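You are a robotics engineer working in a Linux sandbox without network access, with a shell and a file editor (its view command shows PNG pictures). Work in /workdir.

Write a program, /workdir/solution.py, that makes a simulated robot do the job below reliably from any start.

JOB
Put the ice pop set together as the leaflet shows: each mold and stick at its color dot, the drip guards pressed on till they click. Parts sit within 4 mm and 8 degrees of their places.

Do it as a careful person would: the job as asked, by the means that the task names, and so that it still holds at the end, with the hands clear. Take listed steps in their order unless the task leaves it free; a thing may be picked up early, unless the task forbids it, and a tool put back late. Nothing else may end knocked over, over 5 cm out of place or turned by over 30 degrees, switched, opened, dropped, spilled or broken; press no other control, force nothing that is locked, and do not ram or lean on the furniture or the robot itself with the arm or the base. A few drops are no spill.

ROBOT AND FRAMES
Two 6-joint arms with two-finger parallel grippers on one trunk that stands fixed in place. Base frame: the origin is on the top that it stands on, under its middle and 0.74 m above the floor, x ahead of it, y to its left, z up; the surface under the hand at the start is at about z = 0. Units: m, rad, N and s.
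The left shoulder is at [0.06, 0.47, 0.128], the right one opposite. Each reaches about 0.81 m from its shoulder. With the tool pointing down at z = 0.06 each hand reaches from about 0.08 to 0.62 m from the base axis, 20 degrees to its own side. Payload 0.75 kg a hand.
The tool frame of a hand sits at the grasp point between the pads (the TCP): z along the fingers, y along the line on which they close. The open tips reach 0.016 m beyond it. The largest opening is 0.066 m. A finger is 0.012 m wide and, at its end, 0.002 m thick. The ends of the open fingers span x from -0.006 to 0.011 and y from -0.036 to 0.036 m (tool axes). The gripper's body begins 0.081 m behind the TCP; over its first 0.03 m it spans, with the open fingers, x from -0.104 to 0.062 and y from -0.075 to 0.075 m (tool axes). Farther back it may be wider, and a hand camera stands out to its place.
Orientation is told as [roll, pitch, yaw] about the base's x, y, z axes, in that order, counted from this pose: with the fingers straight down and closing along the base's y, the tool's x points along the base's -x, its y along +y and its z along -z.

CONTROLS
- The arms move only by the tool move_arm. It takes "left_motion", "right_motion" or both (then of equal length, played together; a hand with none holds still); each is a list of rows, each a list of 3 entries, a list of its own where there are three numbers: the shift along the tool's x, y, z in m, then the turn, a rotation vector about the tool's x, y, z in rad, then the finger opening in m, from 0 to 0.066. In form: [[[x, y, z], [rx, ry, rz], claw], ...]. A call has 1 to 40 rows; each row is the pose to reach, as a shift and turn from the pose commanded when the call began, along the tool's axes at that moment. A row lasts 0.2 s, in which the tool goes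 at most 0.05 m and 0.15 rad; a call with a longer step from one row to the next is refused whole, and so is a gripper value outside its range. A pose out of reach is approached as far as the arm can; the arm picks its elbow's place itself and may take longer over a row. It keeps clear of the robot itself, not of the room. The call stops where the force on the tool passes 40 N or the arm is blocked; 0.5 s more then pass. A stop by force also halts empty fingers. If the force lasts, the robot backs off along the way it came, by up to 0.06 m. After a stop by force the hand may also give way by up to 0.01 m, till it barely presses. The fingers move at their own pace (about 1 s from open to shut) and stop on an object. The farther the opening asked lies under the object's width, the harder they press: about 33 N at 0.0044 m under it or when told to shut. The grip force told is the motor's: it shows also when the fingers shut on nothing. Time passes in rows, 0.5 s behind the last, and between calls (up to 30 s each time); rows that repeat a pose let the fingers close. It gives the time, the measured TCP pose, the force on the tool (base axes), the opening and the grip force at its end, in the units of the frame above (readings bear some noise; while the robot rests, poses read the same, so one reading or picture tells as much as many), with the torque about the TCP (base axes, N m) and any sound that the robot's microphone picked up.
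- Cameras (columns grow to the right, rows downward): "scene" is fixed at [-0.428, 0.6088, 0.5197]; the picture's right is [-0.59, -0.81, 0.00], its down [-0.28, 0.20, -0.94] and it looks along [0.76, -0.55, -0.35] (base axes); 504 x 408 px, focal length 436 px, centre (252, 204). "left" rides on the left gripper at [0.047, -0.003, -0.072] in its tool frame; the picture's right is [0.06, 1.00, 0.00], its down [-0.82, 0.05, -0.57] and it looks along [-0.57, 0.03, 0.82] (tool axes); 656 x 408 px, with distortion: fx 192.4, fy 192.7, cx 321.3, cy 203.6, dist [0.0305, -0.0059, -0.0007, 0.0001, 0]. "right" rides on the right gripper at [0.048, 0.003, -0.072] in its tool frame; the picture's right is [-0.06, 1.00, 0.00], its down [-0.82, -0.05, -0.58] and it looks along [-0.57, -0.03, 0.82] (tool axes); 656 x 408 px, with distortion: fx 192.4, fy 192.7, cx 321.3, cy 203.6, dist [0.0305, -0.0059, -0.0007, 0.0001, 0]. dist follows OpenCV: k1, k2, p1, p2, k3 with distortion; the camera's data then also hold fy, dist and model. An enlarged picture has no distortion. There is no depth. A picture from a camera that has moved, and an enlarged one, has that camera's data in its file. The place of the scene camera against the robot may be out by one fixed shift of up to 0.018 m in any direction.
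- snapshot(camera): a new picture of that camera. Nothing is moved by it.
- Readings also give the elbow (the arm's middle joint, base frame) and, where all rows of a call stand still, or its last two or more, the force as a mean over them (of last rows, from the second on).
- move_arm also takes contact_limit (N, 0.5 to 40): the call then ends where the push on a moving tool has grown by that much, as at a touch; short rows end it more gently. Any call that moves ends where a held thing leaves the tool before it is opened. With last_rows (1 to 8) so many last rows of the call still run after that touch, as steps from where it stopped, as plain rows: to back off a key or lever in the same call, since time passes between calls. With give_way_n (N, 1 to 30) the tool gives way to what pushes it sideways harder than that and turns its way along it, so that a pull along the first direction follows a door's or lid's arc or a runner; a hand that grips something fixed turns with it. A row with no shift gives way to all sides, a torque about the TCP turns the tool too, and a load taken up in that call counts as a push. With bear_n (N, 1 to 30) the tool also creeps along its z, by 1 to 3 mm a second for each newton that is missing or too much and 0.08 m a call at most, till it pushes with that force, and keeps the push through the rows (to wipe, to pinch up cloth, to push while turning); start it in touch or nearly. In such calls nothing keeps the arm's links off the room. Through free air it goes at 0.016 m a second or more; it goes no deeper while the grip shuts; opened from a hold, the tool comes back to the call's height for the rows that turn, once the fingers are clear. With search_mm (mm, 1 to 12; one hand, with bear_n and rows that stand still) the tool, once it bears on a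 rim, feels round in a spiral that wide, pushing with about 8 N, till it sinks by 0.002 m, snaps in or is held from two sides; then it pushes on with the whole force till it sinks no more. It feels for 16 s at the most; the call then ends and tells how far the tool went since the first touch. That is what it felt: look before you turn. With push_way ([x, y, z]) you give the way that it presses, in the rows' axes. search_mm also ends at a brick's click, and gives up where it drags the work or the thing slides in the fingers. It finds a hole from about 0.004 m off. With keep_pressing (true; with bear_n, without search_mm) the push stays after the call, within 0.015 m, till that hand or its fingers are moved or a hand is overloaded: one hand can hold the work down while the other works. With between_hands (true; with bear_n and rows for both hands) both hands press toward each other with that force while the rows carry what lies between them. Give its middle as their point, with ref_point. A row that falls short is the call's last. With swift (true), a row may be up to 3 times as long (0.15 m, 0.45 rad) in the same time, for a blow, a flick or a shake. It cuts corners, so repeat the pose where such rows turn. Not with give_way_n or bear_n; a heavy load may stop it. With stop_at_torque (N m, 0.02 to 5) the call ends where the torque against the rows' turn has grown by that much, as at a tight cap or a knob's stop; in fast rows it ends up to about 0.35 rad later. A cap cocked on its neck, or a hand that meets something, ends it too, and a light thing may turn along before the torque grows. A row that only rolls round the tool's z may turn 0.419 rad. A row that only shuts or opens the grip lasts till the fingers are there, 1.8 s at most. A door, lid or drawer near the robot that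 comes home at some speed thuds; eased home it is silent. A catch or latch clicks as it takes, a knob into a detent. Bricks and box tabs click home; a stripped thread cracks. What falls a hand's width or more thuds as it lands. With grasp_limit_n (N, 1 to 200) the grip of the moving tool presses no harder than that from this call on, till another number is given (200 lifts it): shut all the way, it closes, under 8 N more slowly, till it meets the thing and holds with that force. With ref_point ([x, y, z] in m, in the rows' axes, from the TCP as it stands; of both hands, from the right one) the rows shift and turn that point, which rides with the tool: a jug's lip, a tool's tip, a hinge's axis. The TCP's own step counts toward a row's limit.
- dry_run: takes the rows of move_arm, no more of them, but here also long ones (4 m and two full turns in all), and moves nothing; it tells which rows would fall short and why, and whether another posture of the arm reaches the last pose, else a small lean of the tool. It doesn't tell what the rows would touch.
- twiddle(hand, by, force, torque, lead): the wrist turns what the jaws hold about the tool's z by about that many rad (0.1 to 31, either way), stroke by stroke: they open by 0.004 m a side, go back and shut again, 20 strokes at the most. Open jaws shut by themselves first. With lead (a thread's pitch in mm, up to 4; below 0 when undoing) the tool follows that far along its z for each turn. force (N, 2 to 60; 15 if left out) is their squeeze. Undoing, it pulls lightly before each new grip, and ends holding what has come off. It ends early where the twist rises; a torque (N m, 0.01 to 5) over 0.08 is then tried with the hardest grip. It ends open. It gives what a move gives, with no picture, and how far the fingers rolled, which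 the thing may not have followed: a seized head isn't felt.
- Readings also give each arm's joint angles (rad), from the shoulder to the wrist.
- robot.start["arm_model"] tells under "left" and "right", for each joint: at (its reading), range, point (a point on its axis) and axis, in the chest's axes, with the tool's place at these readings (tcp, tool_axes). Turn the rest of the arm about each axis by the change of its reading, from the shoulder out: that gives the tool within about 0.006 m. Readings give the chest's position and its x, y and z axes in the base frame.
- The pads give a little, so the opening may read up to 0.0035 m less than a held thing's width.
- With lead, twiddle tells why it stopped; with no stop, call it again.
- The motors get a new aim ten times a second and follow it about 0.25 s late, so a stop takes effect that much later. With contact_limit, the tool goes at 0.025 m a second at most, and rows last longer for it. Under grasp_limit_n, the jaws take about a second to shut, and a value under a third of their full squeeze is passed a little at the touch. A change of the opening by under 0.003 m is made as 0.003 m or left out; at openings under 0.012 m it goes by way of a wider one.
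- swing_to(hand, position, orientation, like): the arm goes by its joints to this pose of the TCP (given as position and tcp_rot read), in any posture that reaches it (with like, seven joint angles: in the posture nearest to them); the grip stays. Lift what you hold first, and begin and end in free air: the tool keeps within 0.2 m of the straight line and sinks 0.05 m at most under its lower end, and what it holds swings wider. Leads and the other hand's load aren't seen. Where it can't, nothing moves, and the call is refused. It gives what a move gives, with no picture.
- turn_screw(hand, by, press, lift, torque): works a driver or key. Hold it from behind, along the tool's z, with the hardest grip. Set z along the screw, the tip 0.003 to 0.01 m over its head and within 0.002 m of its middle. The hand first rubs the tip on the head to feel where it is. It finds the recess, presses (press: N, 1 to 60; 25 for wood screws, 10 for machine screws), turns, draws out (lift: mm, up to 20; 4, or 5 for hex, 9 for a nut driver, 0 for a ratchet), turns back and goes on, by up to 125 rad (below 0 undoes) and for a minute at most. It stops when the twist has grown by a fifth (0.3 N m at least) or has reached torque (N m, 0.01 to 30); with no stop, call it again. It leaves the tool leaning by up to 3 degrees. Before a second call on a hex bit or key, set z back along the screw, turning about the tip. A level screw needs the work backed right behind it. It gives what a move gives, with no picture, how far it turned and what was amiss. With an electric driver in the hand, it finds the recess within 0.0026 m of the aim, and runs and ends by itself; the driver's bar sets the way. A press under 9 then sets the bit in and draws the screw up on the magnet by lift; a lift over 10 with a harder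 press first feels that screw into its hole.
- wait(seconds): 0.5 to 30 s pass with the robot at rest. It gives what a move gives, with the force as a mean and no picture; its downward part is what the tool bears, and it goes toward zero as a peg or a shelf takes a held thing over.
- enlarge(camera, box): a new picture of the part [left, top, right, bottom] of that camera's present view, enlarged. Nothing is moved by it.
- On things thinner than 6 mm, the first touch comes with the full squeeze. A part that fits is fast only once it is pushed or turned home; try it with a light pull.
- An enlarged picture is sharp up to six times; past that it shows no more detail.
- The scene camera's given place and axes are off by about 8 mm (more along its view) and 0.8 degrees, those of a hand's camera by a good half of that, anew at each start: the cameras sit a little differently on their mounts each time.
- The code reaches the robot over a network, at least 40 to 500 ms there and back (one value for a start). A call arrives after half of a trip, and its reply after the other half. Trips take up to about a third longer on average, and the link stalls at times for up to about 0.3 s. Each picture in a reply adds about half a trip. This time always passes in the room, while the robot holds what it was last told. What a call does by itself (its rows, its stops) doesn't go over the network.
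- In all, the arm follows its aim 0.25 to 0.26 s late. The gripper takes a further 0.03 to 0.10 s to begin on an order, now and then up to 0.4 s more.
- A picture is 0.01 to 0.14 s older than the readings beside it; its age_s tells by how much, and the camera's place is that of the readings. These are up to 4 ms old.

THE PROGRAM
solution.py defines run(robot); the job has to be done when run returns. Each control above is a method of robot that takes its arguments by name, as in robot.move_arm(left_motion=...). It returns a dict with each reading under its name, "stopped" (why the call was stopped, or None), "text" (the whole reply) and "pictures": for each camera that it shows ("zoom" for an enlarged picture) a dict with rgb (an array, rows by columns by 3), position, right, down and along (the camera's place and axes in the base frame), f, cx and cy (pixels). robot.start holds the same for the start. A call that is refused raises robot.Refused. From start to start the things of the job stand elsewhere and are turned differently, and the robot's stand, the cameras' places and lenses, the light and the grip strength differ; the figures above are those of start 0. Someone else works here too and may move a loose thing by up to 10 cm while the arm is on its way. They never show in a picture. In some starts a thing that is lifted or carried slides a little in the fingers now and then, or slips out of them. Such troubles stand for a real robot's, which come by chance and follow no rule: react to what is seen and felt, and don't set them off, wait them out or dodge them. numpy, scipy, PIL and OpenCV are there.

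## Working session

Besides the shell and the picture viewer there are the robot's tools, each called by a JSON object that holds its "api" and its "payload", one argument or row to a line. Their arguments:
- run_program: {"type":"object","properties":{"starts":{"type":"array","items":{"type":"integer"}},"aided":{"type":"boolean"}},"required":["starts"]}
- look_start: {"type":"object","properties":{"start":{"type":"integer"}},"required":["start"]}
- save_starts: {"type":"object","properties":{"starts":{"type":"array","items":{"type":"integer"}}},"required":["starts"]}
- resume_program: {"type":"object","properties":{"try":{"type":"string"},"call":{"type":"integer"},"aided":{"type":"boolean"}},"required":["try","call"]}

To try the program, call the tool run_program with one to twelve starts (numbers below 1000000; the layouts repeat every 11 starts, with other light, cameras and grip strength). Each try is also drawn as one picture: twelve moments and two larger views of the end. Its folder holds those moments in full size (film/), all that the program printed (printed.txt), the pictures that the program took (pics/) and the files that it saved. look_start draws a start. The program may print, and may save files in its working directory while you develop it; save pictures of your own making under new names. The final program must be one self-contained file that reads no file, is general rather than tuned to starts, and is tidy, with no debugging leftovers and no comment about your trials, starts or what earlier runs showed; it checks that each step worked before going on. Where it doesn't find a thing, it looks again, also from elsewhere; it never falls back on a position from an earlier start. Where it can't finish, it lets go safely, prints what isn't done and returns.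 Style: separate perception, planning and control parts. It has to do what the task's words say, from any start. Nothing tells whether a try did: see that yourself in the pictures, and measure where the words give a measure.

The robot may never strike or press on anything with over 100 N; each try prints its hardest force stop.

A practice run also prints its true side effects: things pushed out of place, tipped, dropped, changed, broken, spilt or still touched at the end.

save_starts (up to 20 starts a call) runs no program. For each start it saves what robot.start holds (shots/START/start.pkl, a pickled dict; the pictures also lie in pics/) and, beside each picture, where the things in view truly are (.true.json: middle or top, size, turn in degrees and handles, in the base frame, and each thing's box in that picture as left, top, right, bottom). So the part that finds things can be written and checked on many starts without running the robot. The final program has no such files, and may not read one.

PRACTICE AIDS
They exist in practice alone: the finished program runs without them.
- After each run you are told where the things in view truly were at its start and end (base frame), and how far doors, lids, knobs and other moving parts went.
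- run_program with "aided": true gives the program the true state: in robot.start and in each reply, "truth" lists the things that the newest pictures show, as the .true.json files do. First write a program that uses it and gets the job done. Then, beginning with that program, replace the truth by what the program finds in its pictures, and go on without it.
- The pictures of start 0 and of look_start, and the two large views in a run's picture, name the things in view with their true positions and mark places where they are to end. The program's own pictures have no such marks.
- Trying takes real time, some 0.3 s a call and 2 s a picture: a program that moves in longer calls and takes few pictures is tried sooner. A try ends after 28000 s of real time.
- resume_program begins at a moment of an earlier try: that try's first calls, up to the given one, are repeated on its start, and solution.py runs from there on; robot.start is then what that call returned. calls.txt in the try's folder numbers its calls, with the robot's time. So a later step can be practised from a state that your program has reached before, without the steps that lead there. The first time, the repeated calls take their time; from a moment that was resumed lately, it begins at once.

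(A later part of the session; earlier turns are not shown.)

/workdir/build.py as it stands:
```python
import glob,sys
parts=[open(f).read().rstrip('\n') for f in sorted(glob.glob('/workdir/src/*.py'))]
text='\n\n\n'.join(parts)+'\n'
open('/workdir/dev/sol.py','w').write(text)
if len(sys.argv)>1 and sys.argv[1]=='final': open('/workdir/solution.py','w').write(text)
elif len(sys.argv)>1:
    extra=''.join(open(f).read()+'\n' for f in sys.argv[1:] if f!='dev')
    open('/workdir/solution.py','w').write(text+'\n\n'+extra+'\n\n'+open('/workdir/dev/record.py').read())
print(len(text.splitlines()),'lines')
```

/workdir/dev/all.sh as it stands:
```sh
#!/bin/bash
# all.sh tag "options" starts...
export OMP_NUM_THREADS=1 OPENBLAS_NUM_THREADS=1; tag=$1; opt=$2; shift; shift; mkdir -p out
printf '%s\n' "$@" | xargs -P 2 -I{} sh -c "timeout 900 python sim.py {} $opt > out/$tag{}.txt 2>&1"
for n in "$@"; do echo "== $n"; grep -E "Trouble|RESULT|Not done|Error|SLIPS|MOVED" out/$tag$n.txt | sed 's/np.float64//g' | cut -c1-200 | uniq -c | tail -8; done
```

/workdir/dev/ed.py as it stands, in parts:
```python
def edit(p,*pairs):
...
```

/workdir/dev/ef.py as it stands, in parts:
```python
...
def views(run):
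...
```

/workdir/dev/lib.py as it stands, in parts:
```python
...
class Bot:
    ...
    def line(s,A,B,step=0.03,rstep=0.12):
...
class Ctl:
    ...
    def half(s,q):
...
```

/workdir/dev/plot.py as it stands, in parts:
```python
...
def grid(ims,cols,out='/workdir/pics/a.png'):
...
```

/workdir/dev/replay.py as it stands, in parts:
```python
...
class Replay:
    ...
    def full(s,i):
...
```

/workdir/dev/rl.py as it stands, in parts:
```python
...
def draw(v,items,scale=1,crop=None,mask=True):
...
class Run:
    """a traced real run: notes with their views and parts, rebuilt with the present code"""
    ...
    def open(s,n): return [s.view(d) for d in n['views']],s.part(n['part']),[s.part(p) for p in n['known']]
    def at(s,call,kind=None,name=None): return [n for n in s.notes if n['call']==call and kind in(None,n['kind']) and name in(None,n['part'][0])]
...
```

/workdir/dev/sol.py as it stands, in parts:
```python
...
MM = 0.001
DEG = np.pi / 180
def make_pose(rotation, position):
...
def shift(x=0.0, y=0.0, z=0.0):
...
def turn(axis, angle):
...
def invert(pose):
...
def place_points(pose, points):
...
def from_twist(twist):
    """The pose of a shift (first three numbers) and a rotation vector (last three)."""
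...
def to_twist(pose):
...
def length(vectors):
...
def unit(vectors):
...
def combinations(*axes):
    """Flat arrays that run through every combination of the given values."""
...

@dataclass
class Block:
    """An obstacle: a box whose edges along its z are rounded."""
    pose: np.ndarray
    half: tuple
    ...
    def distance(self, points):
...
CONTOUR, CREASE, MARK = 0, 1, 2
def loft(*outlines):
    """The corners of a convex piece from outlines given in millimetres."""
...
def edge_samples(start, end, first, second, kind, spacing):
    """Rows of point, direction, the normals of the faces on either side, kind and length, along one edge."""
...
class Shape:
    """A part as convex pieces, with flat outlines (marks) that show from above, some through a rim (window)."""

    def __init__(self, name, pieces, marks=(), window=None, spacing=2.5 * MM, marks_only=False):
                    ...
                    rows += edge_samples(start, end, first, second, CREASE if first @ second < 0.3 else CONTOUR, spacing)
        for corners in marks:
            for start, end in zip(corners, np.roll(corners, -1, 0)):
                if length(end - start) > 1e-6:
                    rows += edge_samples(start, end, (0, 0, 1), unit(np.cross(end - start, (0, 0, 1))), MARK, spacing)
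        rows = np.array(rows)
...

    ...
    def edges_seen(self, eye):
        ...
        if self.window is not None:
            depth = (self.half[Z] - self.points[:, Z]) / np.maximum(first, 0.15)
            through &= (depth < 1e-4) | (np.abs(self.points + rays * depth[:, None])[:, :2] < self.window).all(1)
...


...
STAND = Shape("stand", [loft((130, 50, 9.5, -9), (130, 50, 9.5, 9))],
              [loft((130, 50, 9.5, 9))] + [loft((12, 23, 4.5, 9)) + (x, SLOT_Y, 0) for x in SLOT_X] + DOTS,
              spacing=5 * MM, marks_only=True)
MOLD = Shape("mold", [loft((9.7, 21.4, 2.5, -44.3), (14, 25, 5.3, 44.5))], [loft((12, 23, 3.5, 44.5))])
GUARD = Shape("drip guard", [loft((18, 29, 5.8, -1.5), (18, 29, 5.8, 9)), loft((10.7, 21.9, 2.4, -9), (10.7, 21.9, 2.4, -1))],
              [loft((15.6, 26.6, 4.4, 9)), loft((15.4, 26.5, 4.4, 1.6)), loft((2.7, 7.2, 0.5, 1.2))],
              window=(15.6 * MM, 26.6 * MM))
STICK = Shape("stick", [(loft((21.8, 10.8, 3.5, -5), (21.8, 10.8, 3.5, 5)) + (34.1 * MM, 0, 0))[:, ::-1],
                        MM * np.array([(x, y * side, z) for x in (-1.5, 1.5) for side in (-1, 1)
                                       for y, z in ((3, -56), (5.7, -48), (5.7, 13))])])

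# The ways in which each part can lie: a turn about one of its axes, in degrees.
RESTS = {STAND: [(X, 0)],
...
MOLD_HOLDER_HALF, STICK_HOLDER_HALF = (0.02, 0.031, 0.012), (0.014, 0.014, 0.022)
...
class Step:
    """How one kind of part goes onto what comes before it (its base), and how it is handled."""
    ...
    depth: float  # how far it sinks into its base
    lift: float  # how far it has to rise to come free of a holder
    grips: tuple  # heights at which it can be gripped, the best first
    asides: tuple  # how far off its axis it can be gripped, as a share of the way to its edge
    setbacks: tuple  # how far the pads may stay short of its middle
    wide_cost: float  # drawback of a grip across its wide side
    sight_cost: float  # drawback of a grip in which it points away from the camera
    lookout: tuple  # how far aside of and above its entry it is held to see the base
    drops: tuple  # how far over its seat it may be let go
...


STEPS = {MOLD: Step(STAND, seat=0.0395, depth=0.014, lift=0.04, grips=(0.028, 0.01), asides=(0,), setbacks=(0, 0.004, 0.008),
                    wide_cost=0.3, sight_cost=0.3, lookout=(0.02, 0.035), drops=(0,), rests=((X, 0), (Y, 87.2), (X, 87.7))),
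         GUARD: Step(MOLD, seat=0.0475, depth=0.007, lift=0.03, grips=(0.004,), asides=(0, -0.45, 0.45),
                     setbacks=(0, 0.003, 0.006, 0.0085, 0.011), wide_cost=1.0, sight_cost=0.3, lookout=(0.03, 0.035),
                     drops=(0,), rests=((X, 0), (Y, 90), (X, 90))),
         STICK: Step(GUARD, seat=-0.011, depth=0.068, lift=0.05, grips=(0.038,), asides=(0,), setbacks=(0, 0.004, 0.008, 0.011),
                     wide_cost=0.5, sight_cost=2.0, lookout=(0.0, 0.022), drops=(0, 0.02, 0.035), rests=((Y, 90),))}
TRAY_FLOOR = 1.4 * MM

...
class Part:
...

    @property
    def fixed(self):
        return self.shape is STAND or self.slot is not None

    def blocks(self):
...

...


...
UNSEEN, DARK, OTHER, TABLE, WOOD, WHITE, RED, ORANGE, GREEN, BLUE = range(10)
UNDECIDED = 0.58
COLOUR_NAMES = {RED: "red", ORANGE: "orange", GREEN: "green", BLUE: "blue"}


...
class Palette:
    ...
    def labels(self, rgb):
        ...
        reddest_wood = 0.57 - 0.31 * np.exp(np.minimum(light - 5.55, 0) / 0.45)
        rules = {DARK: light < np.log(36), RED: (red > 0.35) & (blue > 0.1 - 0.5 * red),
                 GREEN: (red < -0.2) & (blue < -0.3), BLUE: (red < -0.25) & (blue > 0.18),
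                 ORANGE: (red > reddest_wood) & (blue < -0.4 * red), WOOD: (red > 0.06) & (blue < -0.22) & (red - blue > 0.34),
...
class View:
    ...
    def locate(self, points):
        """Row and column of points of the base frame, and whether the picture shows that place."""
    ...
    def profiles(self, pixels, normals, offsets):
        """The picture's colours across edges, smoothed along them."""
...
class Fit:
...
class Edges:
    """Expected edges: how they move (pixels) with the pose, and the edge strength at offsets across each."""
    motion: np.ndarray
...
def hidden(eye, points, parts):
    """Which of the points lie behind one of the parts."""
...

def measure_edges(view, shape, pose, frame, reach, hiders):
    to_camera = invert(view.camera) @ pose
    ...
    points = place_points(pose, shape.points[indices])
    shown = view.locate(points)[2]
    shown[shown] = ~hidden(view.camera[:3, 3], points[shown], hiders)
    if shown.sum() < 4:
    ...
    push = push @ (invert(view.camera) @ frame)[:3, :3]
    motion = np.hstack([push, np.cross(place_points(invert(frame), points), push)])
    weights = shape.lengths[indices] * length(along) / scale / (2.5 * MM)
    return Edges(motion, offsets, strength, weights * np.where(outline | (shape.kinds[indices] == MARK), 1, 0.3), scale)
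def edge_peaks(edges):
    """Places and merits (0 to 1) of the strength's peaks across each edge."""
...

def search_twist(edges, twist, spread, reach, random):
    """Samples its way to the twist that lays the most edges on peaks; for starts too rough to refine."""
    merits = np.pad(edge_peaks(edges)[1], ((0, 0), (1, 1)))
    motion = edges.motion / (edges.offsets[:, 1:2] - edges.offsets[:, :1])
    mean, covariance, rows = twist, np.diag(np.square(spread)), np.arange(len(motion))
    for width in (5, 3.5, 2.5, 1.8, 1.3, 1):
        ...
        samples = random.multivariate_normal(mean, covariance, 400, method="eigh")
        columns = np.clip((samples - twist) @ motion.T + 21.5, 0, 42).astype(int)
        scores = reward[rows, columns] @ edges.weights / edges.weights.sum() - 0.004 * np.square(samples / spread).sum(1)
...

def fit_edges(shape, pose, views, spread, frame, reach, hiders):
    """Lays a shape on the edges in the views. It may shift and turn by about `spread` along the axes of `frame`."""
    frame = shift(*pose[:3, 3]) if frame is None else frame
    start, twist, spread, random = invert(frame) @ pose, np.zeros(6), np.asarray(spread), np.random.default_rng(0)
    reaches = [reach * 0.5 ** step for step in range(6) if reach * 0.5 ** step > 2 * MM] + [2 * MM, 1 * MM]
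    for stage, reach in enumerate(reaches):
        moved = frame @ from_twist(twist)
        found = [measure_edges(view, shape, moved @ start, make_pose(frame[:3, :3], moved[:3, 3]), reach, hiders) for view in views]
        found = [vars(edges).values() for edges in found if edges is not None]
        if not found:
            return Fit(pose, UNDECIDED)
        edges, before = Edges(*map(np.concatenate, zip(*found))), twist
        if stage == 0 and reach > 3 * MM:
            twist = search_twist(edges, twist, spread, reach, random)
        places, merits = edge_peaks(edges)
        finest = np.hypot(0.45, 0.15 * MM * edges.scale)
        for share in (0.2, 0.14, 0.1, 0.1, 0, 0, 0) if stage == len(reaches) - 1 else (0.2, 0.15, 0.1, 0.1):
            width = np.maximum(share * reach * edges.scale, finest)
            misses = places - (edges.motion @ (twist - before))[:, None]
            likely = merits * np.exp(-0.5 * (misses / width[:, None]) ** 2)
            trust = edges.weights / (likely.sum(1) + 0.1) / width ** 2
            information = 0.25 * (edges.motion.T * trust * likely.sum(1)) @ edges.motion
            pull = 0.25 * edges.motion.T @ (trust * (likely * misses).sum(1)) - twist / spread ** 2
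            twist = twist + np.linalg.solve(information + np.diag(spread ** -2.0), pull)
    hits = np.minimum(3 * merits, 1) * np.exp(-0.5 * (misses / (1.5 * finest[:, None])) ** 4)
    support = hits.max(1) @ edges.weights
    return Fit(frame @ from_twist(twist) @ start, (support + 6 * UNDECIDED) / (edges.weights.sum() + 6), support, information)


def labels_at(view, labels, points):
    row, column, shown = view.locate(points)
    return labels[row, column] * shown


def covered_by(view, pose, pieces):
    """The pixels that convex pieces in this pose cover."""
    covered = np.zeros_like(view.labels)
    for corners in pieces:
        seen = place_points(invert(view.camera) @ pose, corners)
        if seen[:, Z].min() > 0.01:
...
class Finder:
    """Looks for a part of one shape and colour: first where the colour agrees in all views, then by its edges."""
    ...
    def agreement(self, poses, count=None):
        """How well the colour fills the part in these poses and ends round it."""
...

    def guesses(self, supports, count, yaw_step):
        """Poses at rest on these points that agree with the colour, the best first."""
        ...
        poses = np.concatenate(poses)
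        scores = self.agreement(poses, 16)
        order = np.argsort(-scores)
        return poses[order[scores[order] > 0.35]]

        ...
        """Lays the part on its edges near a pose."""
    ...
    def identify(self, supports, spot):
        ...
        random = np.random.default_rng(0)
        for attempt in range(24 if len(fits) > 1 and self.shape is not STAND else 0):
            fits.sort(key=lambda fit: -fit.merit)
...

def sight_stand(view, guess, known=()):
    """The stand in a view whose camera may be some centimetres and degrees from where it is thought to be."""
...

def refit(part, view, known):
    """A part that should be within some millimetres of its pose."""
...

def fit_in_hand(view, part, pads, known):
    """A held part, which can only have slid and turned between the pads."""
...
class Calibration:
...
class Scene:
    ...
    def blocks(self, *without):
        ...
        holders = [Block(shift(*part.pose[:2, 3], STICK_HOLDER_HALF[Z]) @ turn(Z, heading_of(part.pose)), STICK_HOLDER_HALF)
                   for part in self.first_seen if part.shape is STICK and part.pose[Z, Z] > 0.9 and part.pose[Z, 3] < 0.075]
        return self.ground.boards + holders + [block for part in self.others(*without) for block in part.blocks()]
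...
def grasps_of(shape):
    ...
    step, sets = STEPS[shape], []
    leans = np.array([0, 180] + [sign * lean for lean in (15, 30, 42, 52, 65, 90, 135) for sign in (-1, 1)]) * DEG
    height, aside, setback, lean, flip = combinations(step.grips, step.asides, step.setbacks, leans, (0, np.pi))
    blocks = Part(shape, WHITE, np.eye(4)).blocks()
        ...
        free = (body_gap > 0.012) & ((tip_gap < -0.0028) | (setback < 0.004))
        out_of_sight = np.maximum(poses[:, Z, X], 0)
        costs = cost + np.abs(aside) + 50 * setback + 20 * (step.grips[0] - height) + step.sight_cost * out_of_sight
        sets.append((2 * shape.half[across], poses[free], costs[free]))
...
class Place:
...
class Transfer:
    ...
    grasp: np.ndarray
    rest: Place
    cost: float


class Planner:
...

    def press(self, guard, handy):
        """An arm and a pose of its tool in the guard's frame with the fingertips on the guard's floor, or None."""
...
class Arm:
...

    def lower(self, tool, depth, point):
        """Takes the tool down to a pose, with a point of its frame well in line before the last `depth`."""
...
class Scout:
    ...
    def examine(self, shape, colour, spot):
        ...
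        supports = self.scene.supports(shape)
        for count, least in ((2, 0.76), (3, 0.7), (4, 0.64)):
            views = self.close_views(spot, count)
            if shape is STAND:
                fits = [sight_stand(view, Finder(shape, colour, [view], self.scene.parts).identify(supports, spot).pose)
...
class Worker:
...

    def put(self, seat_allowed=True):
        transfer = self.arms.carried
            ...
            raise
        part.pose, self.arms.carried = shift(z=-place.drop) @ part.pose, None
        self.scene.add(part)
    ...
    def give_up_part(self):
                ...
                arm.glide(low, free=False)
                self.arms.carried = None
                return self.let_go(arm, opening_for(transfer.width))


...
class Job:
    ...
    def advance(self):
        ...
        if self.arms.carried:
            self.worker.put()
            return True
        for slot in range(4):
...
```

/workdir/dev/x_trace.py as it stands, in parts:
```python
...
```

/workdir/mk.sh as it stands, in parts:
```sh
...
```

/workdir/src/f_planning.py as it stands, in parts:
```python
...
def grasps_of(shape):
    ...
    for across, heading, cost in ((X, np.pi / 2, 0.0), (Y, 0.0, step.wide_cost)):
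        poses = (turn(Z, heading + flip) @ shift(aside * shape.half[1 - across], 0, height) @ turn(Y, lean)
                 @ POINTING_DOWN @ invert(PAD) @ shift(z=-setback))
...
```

View /workdir/pics/a.png

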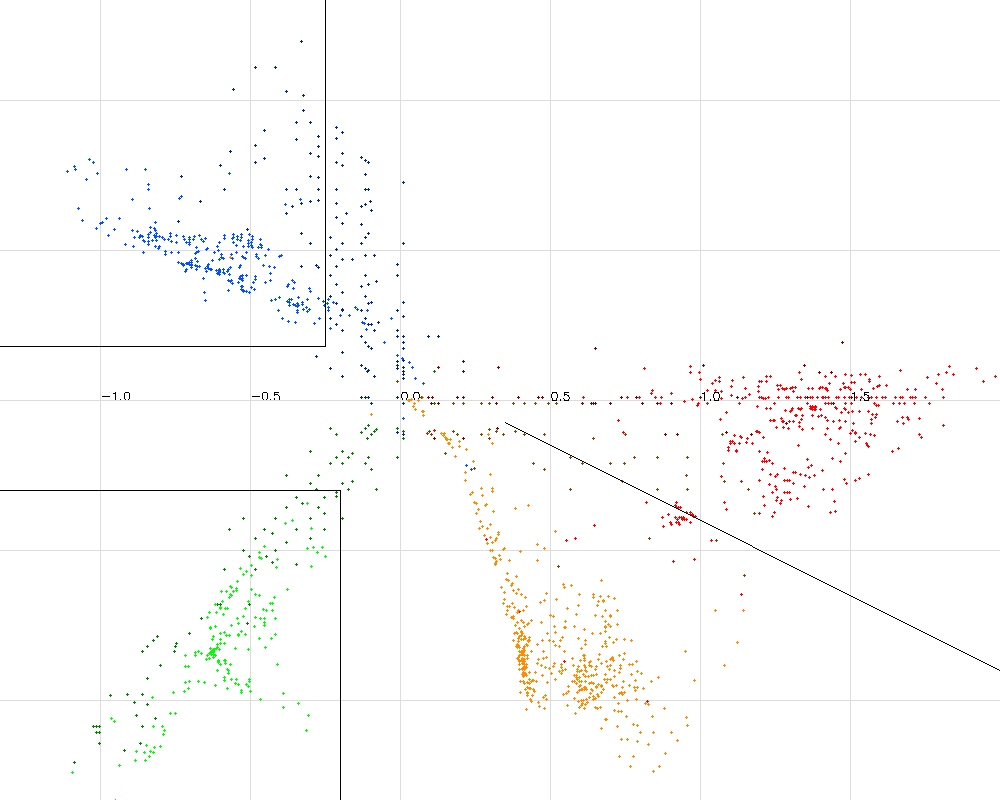

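```bash
cd /workdir/dev; cat ed.py; cat > e1.py <<'EOF'
from ed import edit
edit('src/d_perception.py',
("RED: (red > 0.35) & (blue > 0.1 - 0.5 * red),","RED: (red > 0.35) & (blue > 0.1 - 0.68 * red),"),
("rules = {DARK: light < np.log(36),","rules = {DARK: light < np.log(np.where(red > 0.3, 50, 36)),"),
("BLUE: (red < -0.25) & (blue > 0.18),","BLUE: (red < 0.05) & (blue > np.maximum(0.18, red + 0.43)),"),
("""    motion = np.hstack([push, np.cross(place_points(invert(frame), points), push)])
""","""    motion = np.hstack([push, np.cross(place_points(invert(frame), points), push), normals * scale[:, None]])
"""),
('''    """Expected edges: how they move (pixels) with the pose, and the edge strength at offsets across each."""''',
 '''    """Expected edges: how they move (pixels) with the pose and with the view, and the strength at offsets across each."""'''),
("""    motion = edges.motion / (edges.offsets[:, 1:2] - edges.offsets[:, :1])
""","""    motion = edges.motion[:, :6] / (edges.offsets[:, 1:2] - edges.offsets[:, :1])
"""),
(("def fit_edges(","def labels_at("),'''def fit_edges(shape, pose, views, spread, frame, reach, hiders):
    """Lays a shape on the edges in the views. It may shift and turn by about `spread` along the axes of `frame`.

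    Several views need not agree exactly: each may also shift a little in its own plane.
    """
    frame = shift(*pose[:3, 3]) if frame is None else frame
    spread = np.r_[spread, np.full(2 * len(views), VIEW_PLAY if len(views) > 1 else 1e-6)]
    start, state, random = invert(frame) @ pose, np.zeros(len(spread)), np.random.default_rng(0)
    reaches = [reach * 0.5 ** step for step in range(6) if reach * 0.5 ** step > 2 * MM] + [2 * MM, 1 * MM]
    for stage, reach in enumerate(reaches):
        moved, found = frame @ from_twist(state[:6]), []
        for index, (view, play) in enumerate(zip(views, state[6:].reshape(-1, 2))):
            edges = measure_edges(view, shape, shift(*view.camera[:3, :2] @ play) @ moved @ start,
                                  make_pose(frame[:3, :3], moved[:3, 3]), reach, hiders)
            if edges is not None:
                edges.motion = np.hstack([edges.motion[:, :6], np.kron(np.eye(len(views))[index], edges.motion[:, 6:])])
                found.append(vars(edges).values())
        if not found:
            return Fit(pose, UNDECIDED)
        edges, before = Edges(*map(np.concatenate, zip(*found))), state
        if stage == 0 and reach > 3 * MM:
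            state = np.r_[search_twist(edges, spread[:6], random), state[6:]]
        places, merits = edge_peaks(edges)
        finest = np.hypot(0.45, 0.15 * MM * edges.scale)
        for share in (0.2, 0.14, 0.1, 0.1, 0, 0, 0) if stage == len(reaches) - 1 else (0.2, 0.15, 0.1, 0.1):
            width = np.maximum(share * reach * edges.scale, finest)
            misses = places - (edges.motion @ (state - before))[:, None]
            likely = merits * np.exp(-0.5 * (misses / width[:, None]) ** 2)
            trust = edges.weights / (likely.sum(1) + 0.1) / width ** 2
            information = 0.25 * (edges.motion.T * trust * likely.sum(1)) @ edges.motion
            pull = 0.25 * edges.motion.T @ (trust * (likely * misses).sum(1)) - state / spread ** 2
            state = state + np.linalg.solve(information + np.diag(spread ** -2.0), pull)
    hits = np.minimum(3 * merits, 1) * np.exp(-0.5 * (misses / (1.5 * finest[:, None])) ** 4)
    support = hits.max(1) @ edges.weights
    return Fit(frame @ from_twist(state[:6]) @ start, (support + 6 * UNDECIDED) / (edges.weights.sum() + 6), support,
               information[:6, :6])


'''),
("def search_twist(edges, twist, spread, reach, random):","def search_twist(edges, spread, random):"),
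("mean, covariance, rows = twist, np.diag","mean, covariance, rows = np.zeros(6), np.diag"),
("np.clip((samples - twist) @ motion.T + 21.5","np.clip(samples @ motion.T + 21.5"),
("UNDECIDED = 0.58\n","UNDECIDED = 0.58\nVIEW_PLAY = 0.5 * MM\n"),
("""    shown = view.locate(points)[2]
    shown[shown]""","""    shown = view.locate(points)[2] & (points[:, Z] > sunk_to(shape, pose))
    shown[shown]"""),
("def measure_edges(",'''def in_holder(shape, pose):
    return shape is STICK and pose[Z, Z] > 0.9 and pose[Z, 3] < 0.075


def measure_edges('''),
("& (points[:, Z] > sunk_to(shape, pose))","& ((points[:, Z] > 2 * STICK_HOLDER_HALF[Z] + 0.004) | (not in_holder(shape, pose)))"),
("""        scores = self.agreement(poses, 16)
        order""","""        scores = self.agreement(poses, 16)
        scores[scores > 0.35] *= ~self.clashes(poses[scores > 0.35])
        order"""),
("    def guesses(self",'''    def clashes(self, poses):
        """Whether the part, in these poses, takes up room that a known part has."""
        points = place_points(poses, self.shape.filling[:16])
        inside = np.zeros(points.shape[:-1], bool)
        for part in self.known:
            near = length(poses[..., :3, 3] - part.pose[:3, 3]) < length(part.shape.half)
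            if self.shape is not STICK or part.shape is STICK:
                for block in part.blocks():
                    inside[near] |= block.distance(points[near].reshape(-1, 3)).reshape(-1, 16) < 0
        return inside.mean(-1) > 0.55

    def guesses(self'''),
(("def fit_in_hand(","ZZZ"),'''def blade_end(view, part):
    """The stick, turned in the plane of the camera and its handle's foot till it ends where its blade is seen to end."""
    eye = place_points(invert(part.pose), view.camera[None, :3, 3])[0]
    across = np.argmin(np.abs(eye[:2]))
    flat = np.arange(3) != across
    foot = np.sign(eye) * STICK.half * flat * (1, 1, 0) + (0, 0, HANDLE_FOOT)
    angles = np.sign(eye[1 - across]) * (1, -1)[across] * np.arange(-25, 50, 0.15) * DEG
    poses = part.pose @ shift(*foot) @ turn(across, angles) @ shift(*-foot)
    pixels = view.pixels(place_points(invert(view.camera) @ poses, STICK.pieces[1] * flat))
    ends = pixels[np.arange(len(poses)), pixels[..., Y].argmin(1)]
    root = view.pixels(place_points(invert(view.camera) @ part.pose, foot[None]))[0]
    clear = (ends[:, Y] < root[Y] - 4) & (ends[:, Y] > 0)
    logs = np.log(view.profiles(ends[clear], np.array([[0.0, 1.0]]), np.zeros((1, 1)))[:, 0] + 8)
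    tint = logs[:, ::2] - logs[:, 1:2] - view.calibration.palette.white
    strength = ndimage.uniform_filter1d(tint @ unit(TINTS[part.colour]), 3) / length(TINTS[part.colour])
    ended = ndimage.minimum_filter1d(strength < 0.25, 7, origin=-3)
    return poses[clear][np.argmax(ended)] if ended.any() and not ended[0] else None


def fit_in_hand(view, part, pads, known):
    """A held part, which can only have slid and turned between the pads."""
    finder, spread = Finder(part.shape, part.colour, [view], known), (0.003, 0.0007, 0.003, 0.015, 0.1, 0.015)
    if part.shape is STICK:
        return fit_stick_in_hand(finder, part, pads)
    near = max((finder.fit(part.pose, spread, pads, reach) for reach in (2 * MM, 5 * MM)), key=lambda fit: fit.quality)
    if near.quality > 0.75:
        return near
    x, z, angle = combinations(np.linspace(-0.012, 0.012, 7), np.linspace(-0.012, 0.016, 8), np.linspace(-0.8, 0.8, 13))
    poses = pads @ shift(x, 0, z) @ turn(Y, angle) @ invert(pads) @ part.pose
    best = np.argsort(-finder.share(place_points(poses, part.shape.filling)))
    far = max((finder.fit(pose, spread, pads) for pose in poses[best[:100:5]]), key=lambda fit: fit.quality + fit.filled)
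    return far if far.quality + far.filled > near.quality + near.filled + 0.12 else near
''') if 0 else ("ZZZZ","") if 0 else ("def refit(part","def refit(part"))
EOF
python e1.py; cd ..; python build.py; cd dev; cat > t42.py <<'EOF'
"""re-runs identify on recorded calls"""
import rl,numpy as np,sys,time,sol as S
from sol import *
R=rl.Run(sys.argv[1]); fq=lambda f:'q%.2f f%.2f a%.2f c%.2f n%.0f'%(f.quality,f.filled,f.agreement,f.covered,f.support)
for n in R.notes:
    if n['kind']=='identify' and n['part'][0]!='stand' and (len(sys.argv)<3 or sys.argv[2] in n['part'][0]):
        V,p,k=R.open(n); f=Finder(p.shape,p.colour,V,k).identify(n['sup'],p.pose[:3,3])
        print(n['call'],describe(p.shape,p.colour),len(V),'was',(n['pose'][:3,3]*1000).round(),'t%.0f q%.2f'%(np.degrees(np.arccos(n['pose'][2,2])),n['q']),'now',(f.pose[:3,3]*1000).round(),'t%.0f'%np.degrees(np.arccos(f.pose[2,2])),fq(f),flush=True)
EOF
export OMP_NUM_THREADS=1 OPENBLAS_NUM_THREADS=1; python t42.py 021
```

```text
def edit(p,*pairs):
    p='/workdir/'+p; s=open(p).read()
    for a,b in pairs:
        if isinstance(a,tuple): i=s.index(a[0]); j=s.index(a[1],i) if a[1] else len(s); s=s[:i]+b+s[j:]
        else:
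            assert s.count(a)>=1,(p,a); s=s.replace(a,b)
    open(p,'w').write(s)
2000 lines
82 red mold 2 was [280. 275.  53.] t1 q0.88 now [280. 275.  53.] t1 q0.89 f0.94 a0.75 c1.00 n273
84 orange mold 2 was [246.  65.  32.] t119 q0.68 now [246.  68.  31.] t111 q0.66 f0.94 a0.70 c0.99 n156
86 orange mold 3 was [249.  67.  32.] t114 q0.57 now [247.  68.  31.] t71 q0.56 f0.97 a0.77 c1.00 n232
88 orange mold 4 was [247.  68.  31.] t112 q0.54 now [249.  67.  30.] t68 q0.59 f0.96 a0.77 c1.00 n345
88 orange mold 2 was [262.  24.  23.] t89 q0.46 now [261.  30.  21.] t101 q0.39 f0.99 a0.69 c0.99 n61
91 orange mold 3 was [259.  27.  24.] t90 q0.39 now [258.  29.  28.] t81 q0.34 f0.99 a0.80 c1.00 n124
93 orange mold 4 was [255.  26.  15.] t103 q0.43 now [254.  32.  19.] t123 q0.45 f0.98 a0.75 c0.93 n104
93 orange mold 3 was [245.  81.  26.] t69 q0.88 now [244.  81.  27.] t69 q0.92 f0.99 a0.81 c1.00 n350
96 green mold 2 was [351. 153.  54.] t0 q0.93 now [351. 153.  54.] t0 q0.93 f0.92 a0.71 c0.99 n209
100 blue mold 2 was [200. 205.  53.] t1 q0.77 now [199. 205.  53.] t1 q0.84 f0.71 a0.53 c1.00 n227
100 red stick 3 was [260.  35.  42.] t0 q0.00 now [260.  35.  42.] t0 q0.00 f0.00 a0.00 c0.00 n0
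100 red stick 3 was [273.  56.  23.] t0 q0.00 now [273.  56.  23.] t0 q0.00 f0.00 a0.00 c0.00 n0
105 red stick 2 was [ 354. -318.   64.] t2 q0.74 now [ 354. -318.   63.] t1 q0.87 f0.87 a0.73 c0.96 n76
107 red stick 3 was [ 353. -318.   64.] t1 q0.70 now [ 354. -318.   63.] t1 q0.84 f0.85 a0.74 c0.98 n118
109 red stick 4 was [ 353. -318.   64.] t1 q0.65 now [ 354. -318.   63.] t1 q0.77 f0.85 a0.76 c0.97 n157
109 orange stick 3 was [ 353. -318.   64.] t1 q0.63 now [ 355. -320.   64.] t0 q0.00 f0.00 a0.00 c0.00 n0
109 orange stick 3 was [ 353. -318.   64.] t1 q0.63 now [ 355. -320.   64.] t0 q0.00 f0.00 a0.00 c0.00 n0
109 orange stick 4 was [ 353. -318.   64.] t1 q0.66 now [ 355. -320.   64.] t0 q0.00 f0.00 a0.00 c0.00 n0
109 green stick 3 was [ 355. -320.   64.] t0 q0.00 now [ 355. -320.   64.] t0 q0.00 f0.00 a0.00 c0.00 n0
109 green stick 2 was [ 354. -256.   64.] t2 q0.81 now [ 355. -256.   64.] t1 q0.90 f0.86 a0.70 c0.99 n123
109 blue stick 3 was [ 353. -383.   65.] t1 q0.67 now [ 353. -382.   65.] t1 q0.81 f0.78 a0.69 c0.99 n140
109 blue stick 3 was [ 353. -383.   65.] t1 q0.67 now [ 353. -382.   65.] t1 q0.81 f0.78 a0.69 c0.99 n140
109 blue stick 4 was [ 353. -383.   65.] t1 q0.66 now [ 354. -383.   64.] t1 q0.82 f0.81 a0.73 c0.99 n191
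111 drip guard 2 was [ 237. -375.   25.] t178 q0.73 now [ 237. -374.   26.] t178 q0.81 f0.96 a0.84 c0.99 n188
113 drip guard 3 was [ 237. -375.   17.] t0 q0.73 now [ 237. -374.   27.] t179 q0.81 f0.98 a0.90 c0.96 n293
115 drip guard 2 was [ 248. -443.   18.] t1 q0.76 now [ 247. -442.   27.] t172 q0.81 f0.91 a0.74 c0.97 n186
115 drip guard 2 was [ 249. -258.   17.] t1 q0.71 now [ 249. -257.   17.] t1 q0.91 f0.96 a0.84 c0.98 n386
117 drip guard 3 was [ 249. -256.   17.] t3 q0.65 now [ 249. -257.   17.] t1 q0.85 f0.98 a0.89 c0.97 n558
119 drip guard 4 was [ 249. -257.   17.] t0 q0.68 now [ 249. -257.   17.] t0 q0.85 f0.99 a0.92 c0.97 n712
119 drip guard 3 was [ 248. -319.   17.] t1 q0.70 now [ 248. -319.   18.] t1 q0.84 f0.97 a0.89 c0.96 n513
119 drip guard 3 was [ 248. -319.   17.] t1 q0.70 now [ 248. -319.   18.] t1 q0.84 f0.97 a0.89 c0.96 n513
```

```bash
cd /workdir/dev; cat > e2.py <<'EOF'
from ed import edit
edit('src/c_parts.py',
("""        for corners in marks:
""","""        for corners in marks:
            facing = (0, 0, np.sign(corners[0, Z]))
"""),
("edge_samples(start, end, (0, 0, 1), unit(np.cross(end - start, (0, 0, 1))), MARK, spacing)","edge_samples(start, end, facing, facing, MARK, spacing)"),
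("depth = (self.half[Z] - self.points[:, Z]) /","depth = (self.half[Z] - np.abs(self.points[:, Z])) /"),
("with flat outlines (marks) that show from above, some through a rim (window).","with flat outlines (marks) on top or below, some seen through a rim (window)."),
("[loft((15.6, 26.6, 4.4, 9)), loft((15.4, 26.5, 4.4, 1.6)), loft((2.7, 7.2, 0.5, 1.2))],","[loft((15.6, 26.6, 4.4, 9)), loft((15.4, 26.5, 4.4, 1.6)), loft((2.7, 7.2, 0.5, 1.2)), loft((2.7, 7.2, 0.5, -9))],"),
("# The ways in which each part can lie","STICK.lengths[STICK.points[:, Z] < 0.1 * MM - STICK.half[Z]] *= 4  # its short tip tells the most about its lean\n\n# The ways in which each part can lie"),
("    setbacks: tuple  # how far","    leans: tuple  # how far the hand may lean against it, in degrees; above zero it points to the camera's side\n    setbacks: tuple  # how far"),
("    sight_cost: float  # drawback of a grip in which it points away from the camera\n",""),
(("STEPS = {MOLD","TRAY_FLOOR"),'''ANY_LEAN = (0, 180) + tuple(sign * lean for lean in (15, 30, 42, 52, 65, 90, 135) for sign in (-1, 1))
STEPS = {MOLD: Step(STAND, seat=0.0395, depth=0.014, lift=0.04, grips=(0.028, 0.01), asides=(0,), leans=ANY_LEAN,
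                    setbacks=(0, 0.004, 0.008), wide_cost=0.3, lookout=(0.02, 0.035), drops=(0,),
                    rests=((X, 0), (Y, 87.2), (X, 87.7))),
         GUARD: Step(MOLD, seat=0.0475, depth=0.007, lift=0.03, grips=(0.004,), asides=(0, -0.45, 0.45), leans=ANY_LEAN,
                     setbacks=(0, 0.003, 0.006, 0.0085, 0.011), wide_cost=1.0, lookout=(0.03, 0.035), drops=(0,),
                     rests=((X, 0), (Y, 90), (X, 90))),
         STICK: Step(GUARD, seat=-0.011, depth=0.068, lift=0.05, grips=(0.038,), asides=(0,), leans=(8, 18, 30, -55, -65),
                     setbacks=(0, 0.004, 0.008, 0.011), wide_cost=0.8, lookout=(0.0, 0.022), drops=(0, 0.02, 0.035),
                     rests=((X, 90), (Y, 90)))}
'''))
edit('src/f_planning.py',
("""    leans = np.array([0, 180] + [sign * lean for lean in (15, 30, 42, 52, 65, 90, 135) for sign in (-1, 1)]) * DEG
""",""),
("step.setbacks, leans, (0","step.setbacks, np.array(step.leans) * DEG, (0"),
("""        out_of_sight = np.maximum(poses[:, Z, X], 0)
""",""),
("+ step.sight_cost * out_of_sight","+ 0.3 * np.maximum(-np.sin(lean), 0)"),
("""    rest: Place
    cost: float
""","""    rest: Place
    cost: float
    attempts: int = 0
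"""))
edit('src/e_scene.py',
("for part in self.first_seen if part.shape is STICK and part.pose[Z, Z] > 0.9 and part.pose[Z, 3] < 0.075]","for part in self.first_seen if in_holder(part.shape, part.pose)]"))
edit('src/d_perception.py',
("COLOUR_NAMES =","TINTS = {RED: (1.3, -0.05), ORANGE: (0.55, -0.85), GREEN: (-0.55, -0.7), BLUE: (-0.55, 0.45)}\nCOLOUR_NAMES ="),
(("""
    @property
    def merit""","\n\n@dataclass\nclass Edges"),""),
(("""        for attempt in range(24 if len(fits)""","def sight_stand"),'''        middle, heights = shift(*self.shape.pieces[0].mean(0)), np.unique(supports[near, Z].round(3))

        def merit(fit):
            afloat = np.abs(place_points(fit.pose, self.shape.corners)[:, Z].min() - heights).min(initial=1)
            return (fit.quality + 0.5 * (fit.agreement + fit.covered) + 0.1 * np.log(fit.support + 1)
                    - np.clip(30 * afloat - 0.08, 0, 0.2))

        for attempt in range(24 if len(fits) > 1 and self.shape is not STAND else 0):
            fits.sort(key=merit, reverse=True)
            over = middle @ turn(Y, np.pi * (attempt % 4 == 0)) @ invert(middle)
            fits.append(self.fit(fits[attempt % 3].pose @ over @ from_twist(random.normal(0, [0.002] * 3 + [0.12] * 3))))
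        return max(fits, key=merit)


'''),
(("def fit_in_hand(",None),'''def follow_blade(view, stick, pads):
    """A held stick's pose, turned about its handle till it ends where its colour is seen to end; else None."""
    to_camera, flat = invert(view.camera), np.abs(pads[:3, Y] @ stick.pose[:3, :3]) < 0.7
    handle = place_points(stick.pose, STICK.pieces[0] * flat)
    rows, runs = view.pixels(place_points(to_camera, handle))[:, Y], []
    for way in (-1, 1):
        pivot = make_pose(pads[:3, :3], handle[np.argmax(way * rows)])
        poses = pivot @ turn(Y, -way * np.arange(-45, 45, 0.15) * DEG) @ invert(pivot) @ stick.pose
        corners = view.pixels(place_points(to_camera @ poses, STICK.pieces[1] * flat))
        ends = corners[np.arange(len(poses)), np.argmax(way * corners[..., Y], 1)]
        clear = (way * ends[:, Y] > max(way * rows) + 4) & (ends[:, Y] > 0) & (ends[:, Y] < len(view.rgb))
        if clear.sum() > 20:
            logs = np.log(view.profiles(ends[clear], np.array([[1.0, 0.0]]), np.zeros((1, 1)))[:, 0] + 8)
            tint, usual = logs[:, ::2] - logs[:, 1:2] - view.calibration.palette.white, np.array(TINTS[stick.colour])
            ended = ndimage.maximum_filter1d(tint @ usual / (usual @ usual), 7, origin=-3) < 0.25
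            runs.append((np.argmax(ended), poses[clear][np.argmax(ended)]))
    run, pose = max(runs, key=lambda run: run[0], default=(0, None))
    return pose if run > 8 else None


def fit_in_hand(view, part, pads, known):
    """A held part, which can only have slid and turned between the pads."""
    finder = Finder(part.shape, part.colour, [view], known)
    spread = (0.003, 0.0007, 0.003, 0.015, 0.1, 0.015)
    if part.shape is STICK:
        return fit_stick_in_hand(finder, part, pads)
    near = max((finder.fit(part.pose, spread, pads, reach) for reach in (2 * MM, 5 * MM)), key=lambda fit: fit.quality)
    if near.quality > 0.75:
        return near
    x, z, angle = combinations(np.linspace(-0.012, 0.012, 7), np.linspace(-0.012, 0.016, 8), np.linspace(-0.8, 0.8, 13))
    poses = pads @ shift(x, 0, z) @ turn(Y, angle) @ invert(pads) @ part.pose
    best = np.argsort(-finder.share(place_points(poses, part.shape.filling)))
    far = max((finder.fit(pose, spread, pads) for pose in poses[best[:100:5]]), key=lambda fit: fit.quality + fit.filled)
    return far if far.quality + far.filled > near.quality + near.filled + 0.12 else near


def fit_stick_in_hand(finder, stick, pads):
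    """A held stick shows its lean only by where its blade ends; where that is hidden, it is taken not to have turned."""
    view, unturned = finder.views[0], (0.002, 0.0007, 0.002, 0.015, 0.002, 0.015)
    fit = max((finder.fit(stick.pose, unturned, pads, reach) for reach in (2 * MM, 5 * MM)), key=lambda fit: fit.quality)
    if hidden(view.camera[:3, 3], place_points(stick.pose, STICK.pieces[1][:1]), finder.known)[0]:
        return fit
    for _ in range(2):
        pose = follow_blade(view, replace(stick, pose=fit.pose), pads)
        if pose is None:
            return Fit(stick.pose)
        fit = finder.fit(pose, (0.001, 0.0007, 0.001, 0.015, 0.008, 0.015), pads, 2 * MM)
    return fit
'''))
edit('src/j_job.py',
("""        for count, least in ((2, 0.76), (3, 0.7), (4, 0.64)):
            views = self.close_views(spot, count)
""","""        for count, least in ((2, 0.78), (3, 0.73), (4, 0.68)):
            views = self.close_views(spot, count)
            near = supports[length(supports[:, :2] - spot[:2]) < 0.08]
            spots = Finder(shape, colour, views, self.scene.parts).spots(near)
            if not spots:
                break
            spot = spots[0]
"""),
(("    def put(self","        part.pose, self.arms.carried = shift"),'''    def unload(self):
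        """Brings the held part to its place; if that keeps failing, to a rest on the table."""
        transfer = self.arms.carried
        transfer.attempts += 1
        place = self.planner.place_for(transfer, seat_allowed=transfer.attempts <= 5)
        if place is None or transfer.attempts > 7:
            self.give_up_part()
        else:
            self.put(place)

    def put(self, place):
        transfer = self.arms.carried
        arm, part, planned = self.arms.by_side[transfer.side], transfer.part, place.pose @ transfer.grasp
        self.arms.go(arm, arm.calibration.joints(lookout(part.shape, place.depth, planned)))
        self.check_place(place, self.measure_hold(arm), part)
        tool, foot = place.pose @ transfer.grasp, shift(z=-part.shape.half[Z])
        if not sits(tool, planned, 8 * MM, 6 * DEG):
            return
        self.scout.views = []
        try:
            arm.line_up(shift(z=place.depth) @ tool, (invert(transfer.grasp) @ foot)[:3, 3])
            self.measure_hold(arm)
            if place.base and length((invert(place.pose) @ part.pose @ foot)[:2, 3] / STEPS[part.shape].leeway) > 1:
                raise Trouble(f"the {describe(part.shape, part.colour)} is not in line")
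            arm.lower(tool, place.depth)
            self.measure_hold(arm, self.scene.parts)
            if not sits(part.pose, place.pose, 3 * MM, 5 * DEG):
                raise Trouble(f"the {describe(part.shape, part.colour)} does not sit right")
        except Trouble:
            arm.glide(shift(z=max(tool[Z, 3] + place.depth + HOVER - arm.tool()[Z, 3], 0)) @ arm.tool(), step=0.005)
            raise
'''),
("            self.worker.put()\n","            self.worker.unload()\n"),
("""                self.arms.carried = None
                return self.let_go(arm, opening_for(transfer.width))
""","""                self.arms.carried, self.scout.views, self.scout.focus = None, [], spot
                self.scout.lost[transfer.part.shape, transfer.part.colour] = spot
                return self.let_go(arm, opening_for(transfer.width))
        raise Trouble("there is no place to set the part down")
"""))
edit('src/c_parts.py',
("    lift: float  # how far it has","    leeway: tuple  # how far off its foot may be, across and along, and still go in\n    lift: float  # how far it has"),
("depth=0.014, lift","depth=0.014, leeway=(0.002, 0.0018), lift"),("depth=0.007, lift","depth=0.007, leeway=(0.0014, 0.0014), lift"),("depth=0.068, lift","depth=0.068, leeway=(0.001, 0.0025), lift"))
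edit('src/h_control.py',
(("    def lower(self","    def press("),'''    def line_up(self, tool, point):
        """Takes the tool down to just over a pose, till a point of its frame is well in line."""
        for gap in (HOVER, 0.01, 0.007, 0.005, 0.0038, 0.0028):
            self.glide(shift(z=gap) @ tool)
            if gap < 0.006 and length((place_points(self.tool(), point[None]) - place_points(tool, point[None]))[0, :2]) < 0.45 * MM:
                break

    def lower(self, tool, depth):
        """Takes the tool down the last stretch to a pose; it must not lag behind."""
        for height in sorted({max(depth - 0.005, 0), max(depth - 0.015, 0), 0}, reverse=True):
            self.glide(shift(z=height) @ tool, step=0.004, free=False)
            if self.tool()[Z, 3] - tool[Z, 3] - height > 0.003:
                raise Trouble("the part does not go in")

'''))
EOF
python e2.py; cd ..; python build.py; cd dev; export OMP_NUM_THREADS=1 OPENBLAS_NUM_THREADS=1; python - <<'EOF'
import rl,numpy as np,cv2
from sol import *
from plot import grid
print([ (round(np.degrees(np.arccos(-g[2,2]))),round(g[2,0],2)) for g in GRASPS[STICK][0][1][:10]])
R=rl.Run('021'); ims=[]
for c in (338,349):
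    n=R.at(c,'hand')[0]; (v,),p,k=R.open(n)
    if c==349: p.pose=n['pads']@invert(pads0)@f.pose
    pads0=n['pads']; f=fit_in_hand(v,p,n['pads'],[]); t=to_twist(invert(p.pose)@f.pose); print(f.quality,t[:3]*1000,np.degrees(t[3:]),np.degrees(np.arccos(f.pose[2,2])))
    ims+=[rl.draw(v,[(STICK,f.pose)],2,(330,816))]
grid(ims,4,'/workdir/pics/a.png')
EOF
python t42.py 021 guard
```

```text
2065 lines
[(8, np.float64(0.14)), (8, np.float64(0.14)), (18, np.float64(0.31)), (18, np.float64(0.31)), (30, np.float64(0.5)), (30, np.float64(0.5)), (55, np.float64(-0.82)), (55, np.float64(-0.82)), (65, np.float64(-0.91)), (65, np.float64(-0.91))]
0.7563422013127491 [ 0.219 -1.248  0.094] [ 2.195 -0.216 -1.075] 2.393847156385793
0.0 [0. 0. 0.] [0. 0. 0.] 8.216282117820045
111 drip guard 2 was [ 237. -375.   25.] t178 q0.73 now [ 237. -375.   18.] t1 q0.77 f0.96 a0.79 c0.97 n297
113 drip guard 3 was [ 237. -375.   17.] t0 q0.73 now [ 237. -374.   18.] t1 q0.78 f0.97 a0.83 c0.95 n471
115 drip guard 2 was [ 248. -443.   18.] t1 q0.76 now [ 248. -443.   18.] t1 q0.77 f0.96 a0.79 c0.97 n336
115 drip guard 2 was [ 249. -258.   17.] t1 q0.71 now [ 249. -257.   17.] t1 q0.91 f0.96 a0.84 c0.98 n386
117 drip guard 3 was [ 249. -256.   17.] t3 q0.65 now [ 249. -257.   17.] t1 q0.85 f0.98 a0.89 c0.97 n558
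119 drip guard 4 was [ 249. -257.   17.] t0 q0.68 now [ 249. -257.   17.] t0 q0.85 f0.99 a0.92 c0.97 n712
119 drip guard 3 was [ 248. -319.   17.] t1 q0.70 now [ 248. -319.   18.] t1 q0.84 f0.97 a0.89 c0.96 n513
119 drip guard 3 was [ 248. -319.   17.] t1 q0.70 now [ 248. -319.   18.] t1 q0.84 f0.97 a0.89 c0.96 n513
```

```bash
cd /workdir/dev; python - <<'EOF'
from ed import edit
edit('src/f_planning.py',("0, height) @ turn(Y, lean)","0, height) @ turn(Y, -lean)"))
EOF
cd ..; ./mk.sh; cd dev; timeout 570 ./all.sh a "" 4 9 6 0; grep -h "stick" out/a4.txt | tail -12 | cut -c1-150
```

```text
2065 lines
== 4
      1 RESULT good 12/12 clock 1045 pics 111 calls 286 hits {'left load stand': (-8.8), 'right load drip guard': (-3.8)} real 93 s (sim 20)
== 9
      1 RESULT good 12/12 clock 1003 pics 110 calls 281 hits {'right load table': (-0.7), 'left load table': (-0.4)} real 95 s (sim 20)
== 6
     25 Trouble: the left arm has no free way.
      1 Not done: the stand was not found.
      1 RESULT good 0/12 clock 184 pics 59 calls 13 hits {} real 72 s (sim 5)
== 0
     25 Trouble: the left arm has no free way.
      1 Not done: the stand was not found.
      1 RESULT good 0/12 clock 2533 pics 318 calls 372 hits {} real 210 s (sim 50)
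 933   refit red stick q0.92 f0.89 a0.66 n46 d -0.0 0.2 -0.9 deg 0.6 -0.0 0.1 
   [sim  940] right grips red stick [ 0.35  -0.444  0.064] w 10 off -0.2 lean 17
   [sim  973] seated red stick [1.  2.5 2.9] tilt 1.7
 979   refit red stick q0.81 f0.96 a0.38 n28 d -0.1 2.4 -0.5 deg -0.0 -0.0 -0.2 
 979 plan green stick slot 2 right w10 grasp-tilt 8 cost 0.3  
 988   refit green stick q0.94 f0.91 a0.68 n41 d 0.5 1.3 -0.8 deg -0.6 -0.1 -0.2 
   [sim  994] right grips green stick [ 0.35  -0.256  0.064] w 10 off 0.2 lean 7
   [sim 1030] seated green stick [-0.2  0.8  1.5] tilt 0.6
1036   refit green stick q0.87 f0.92 a0.22 n28 d -0.1 -0.8 -0.3 deg 0.0 0.0 0.2 
1040   refit orange stick q0.89 f0.75 a0.00 n25 d 0.3 0.3 -0.3 deg 0.0 0.0 -0.3 
1040   refit red stick q0.91 f0.97 a0.53 n34 d 0.4 0.7 -0.4 deg 0.0 0.0 -0.1 
1040   refit green stick q0.89 f0.75 a-0.04 n22 d 0.1 -0.3 -0.2 deg -0.0 0.0 0.3 
```

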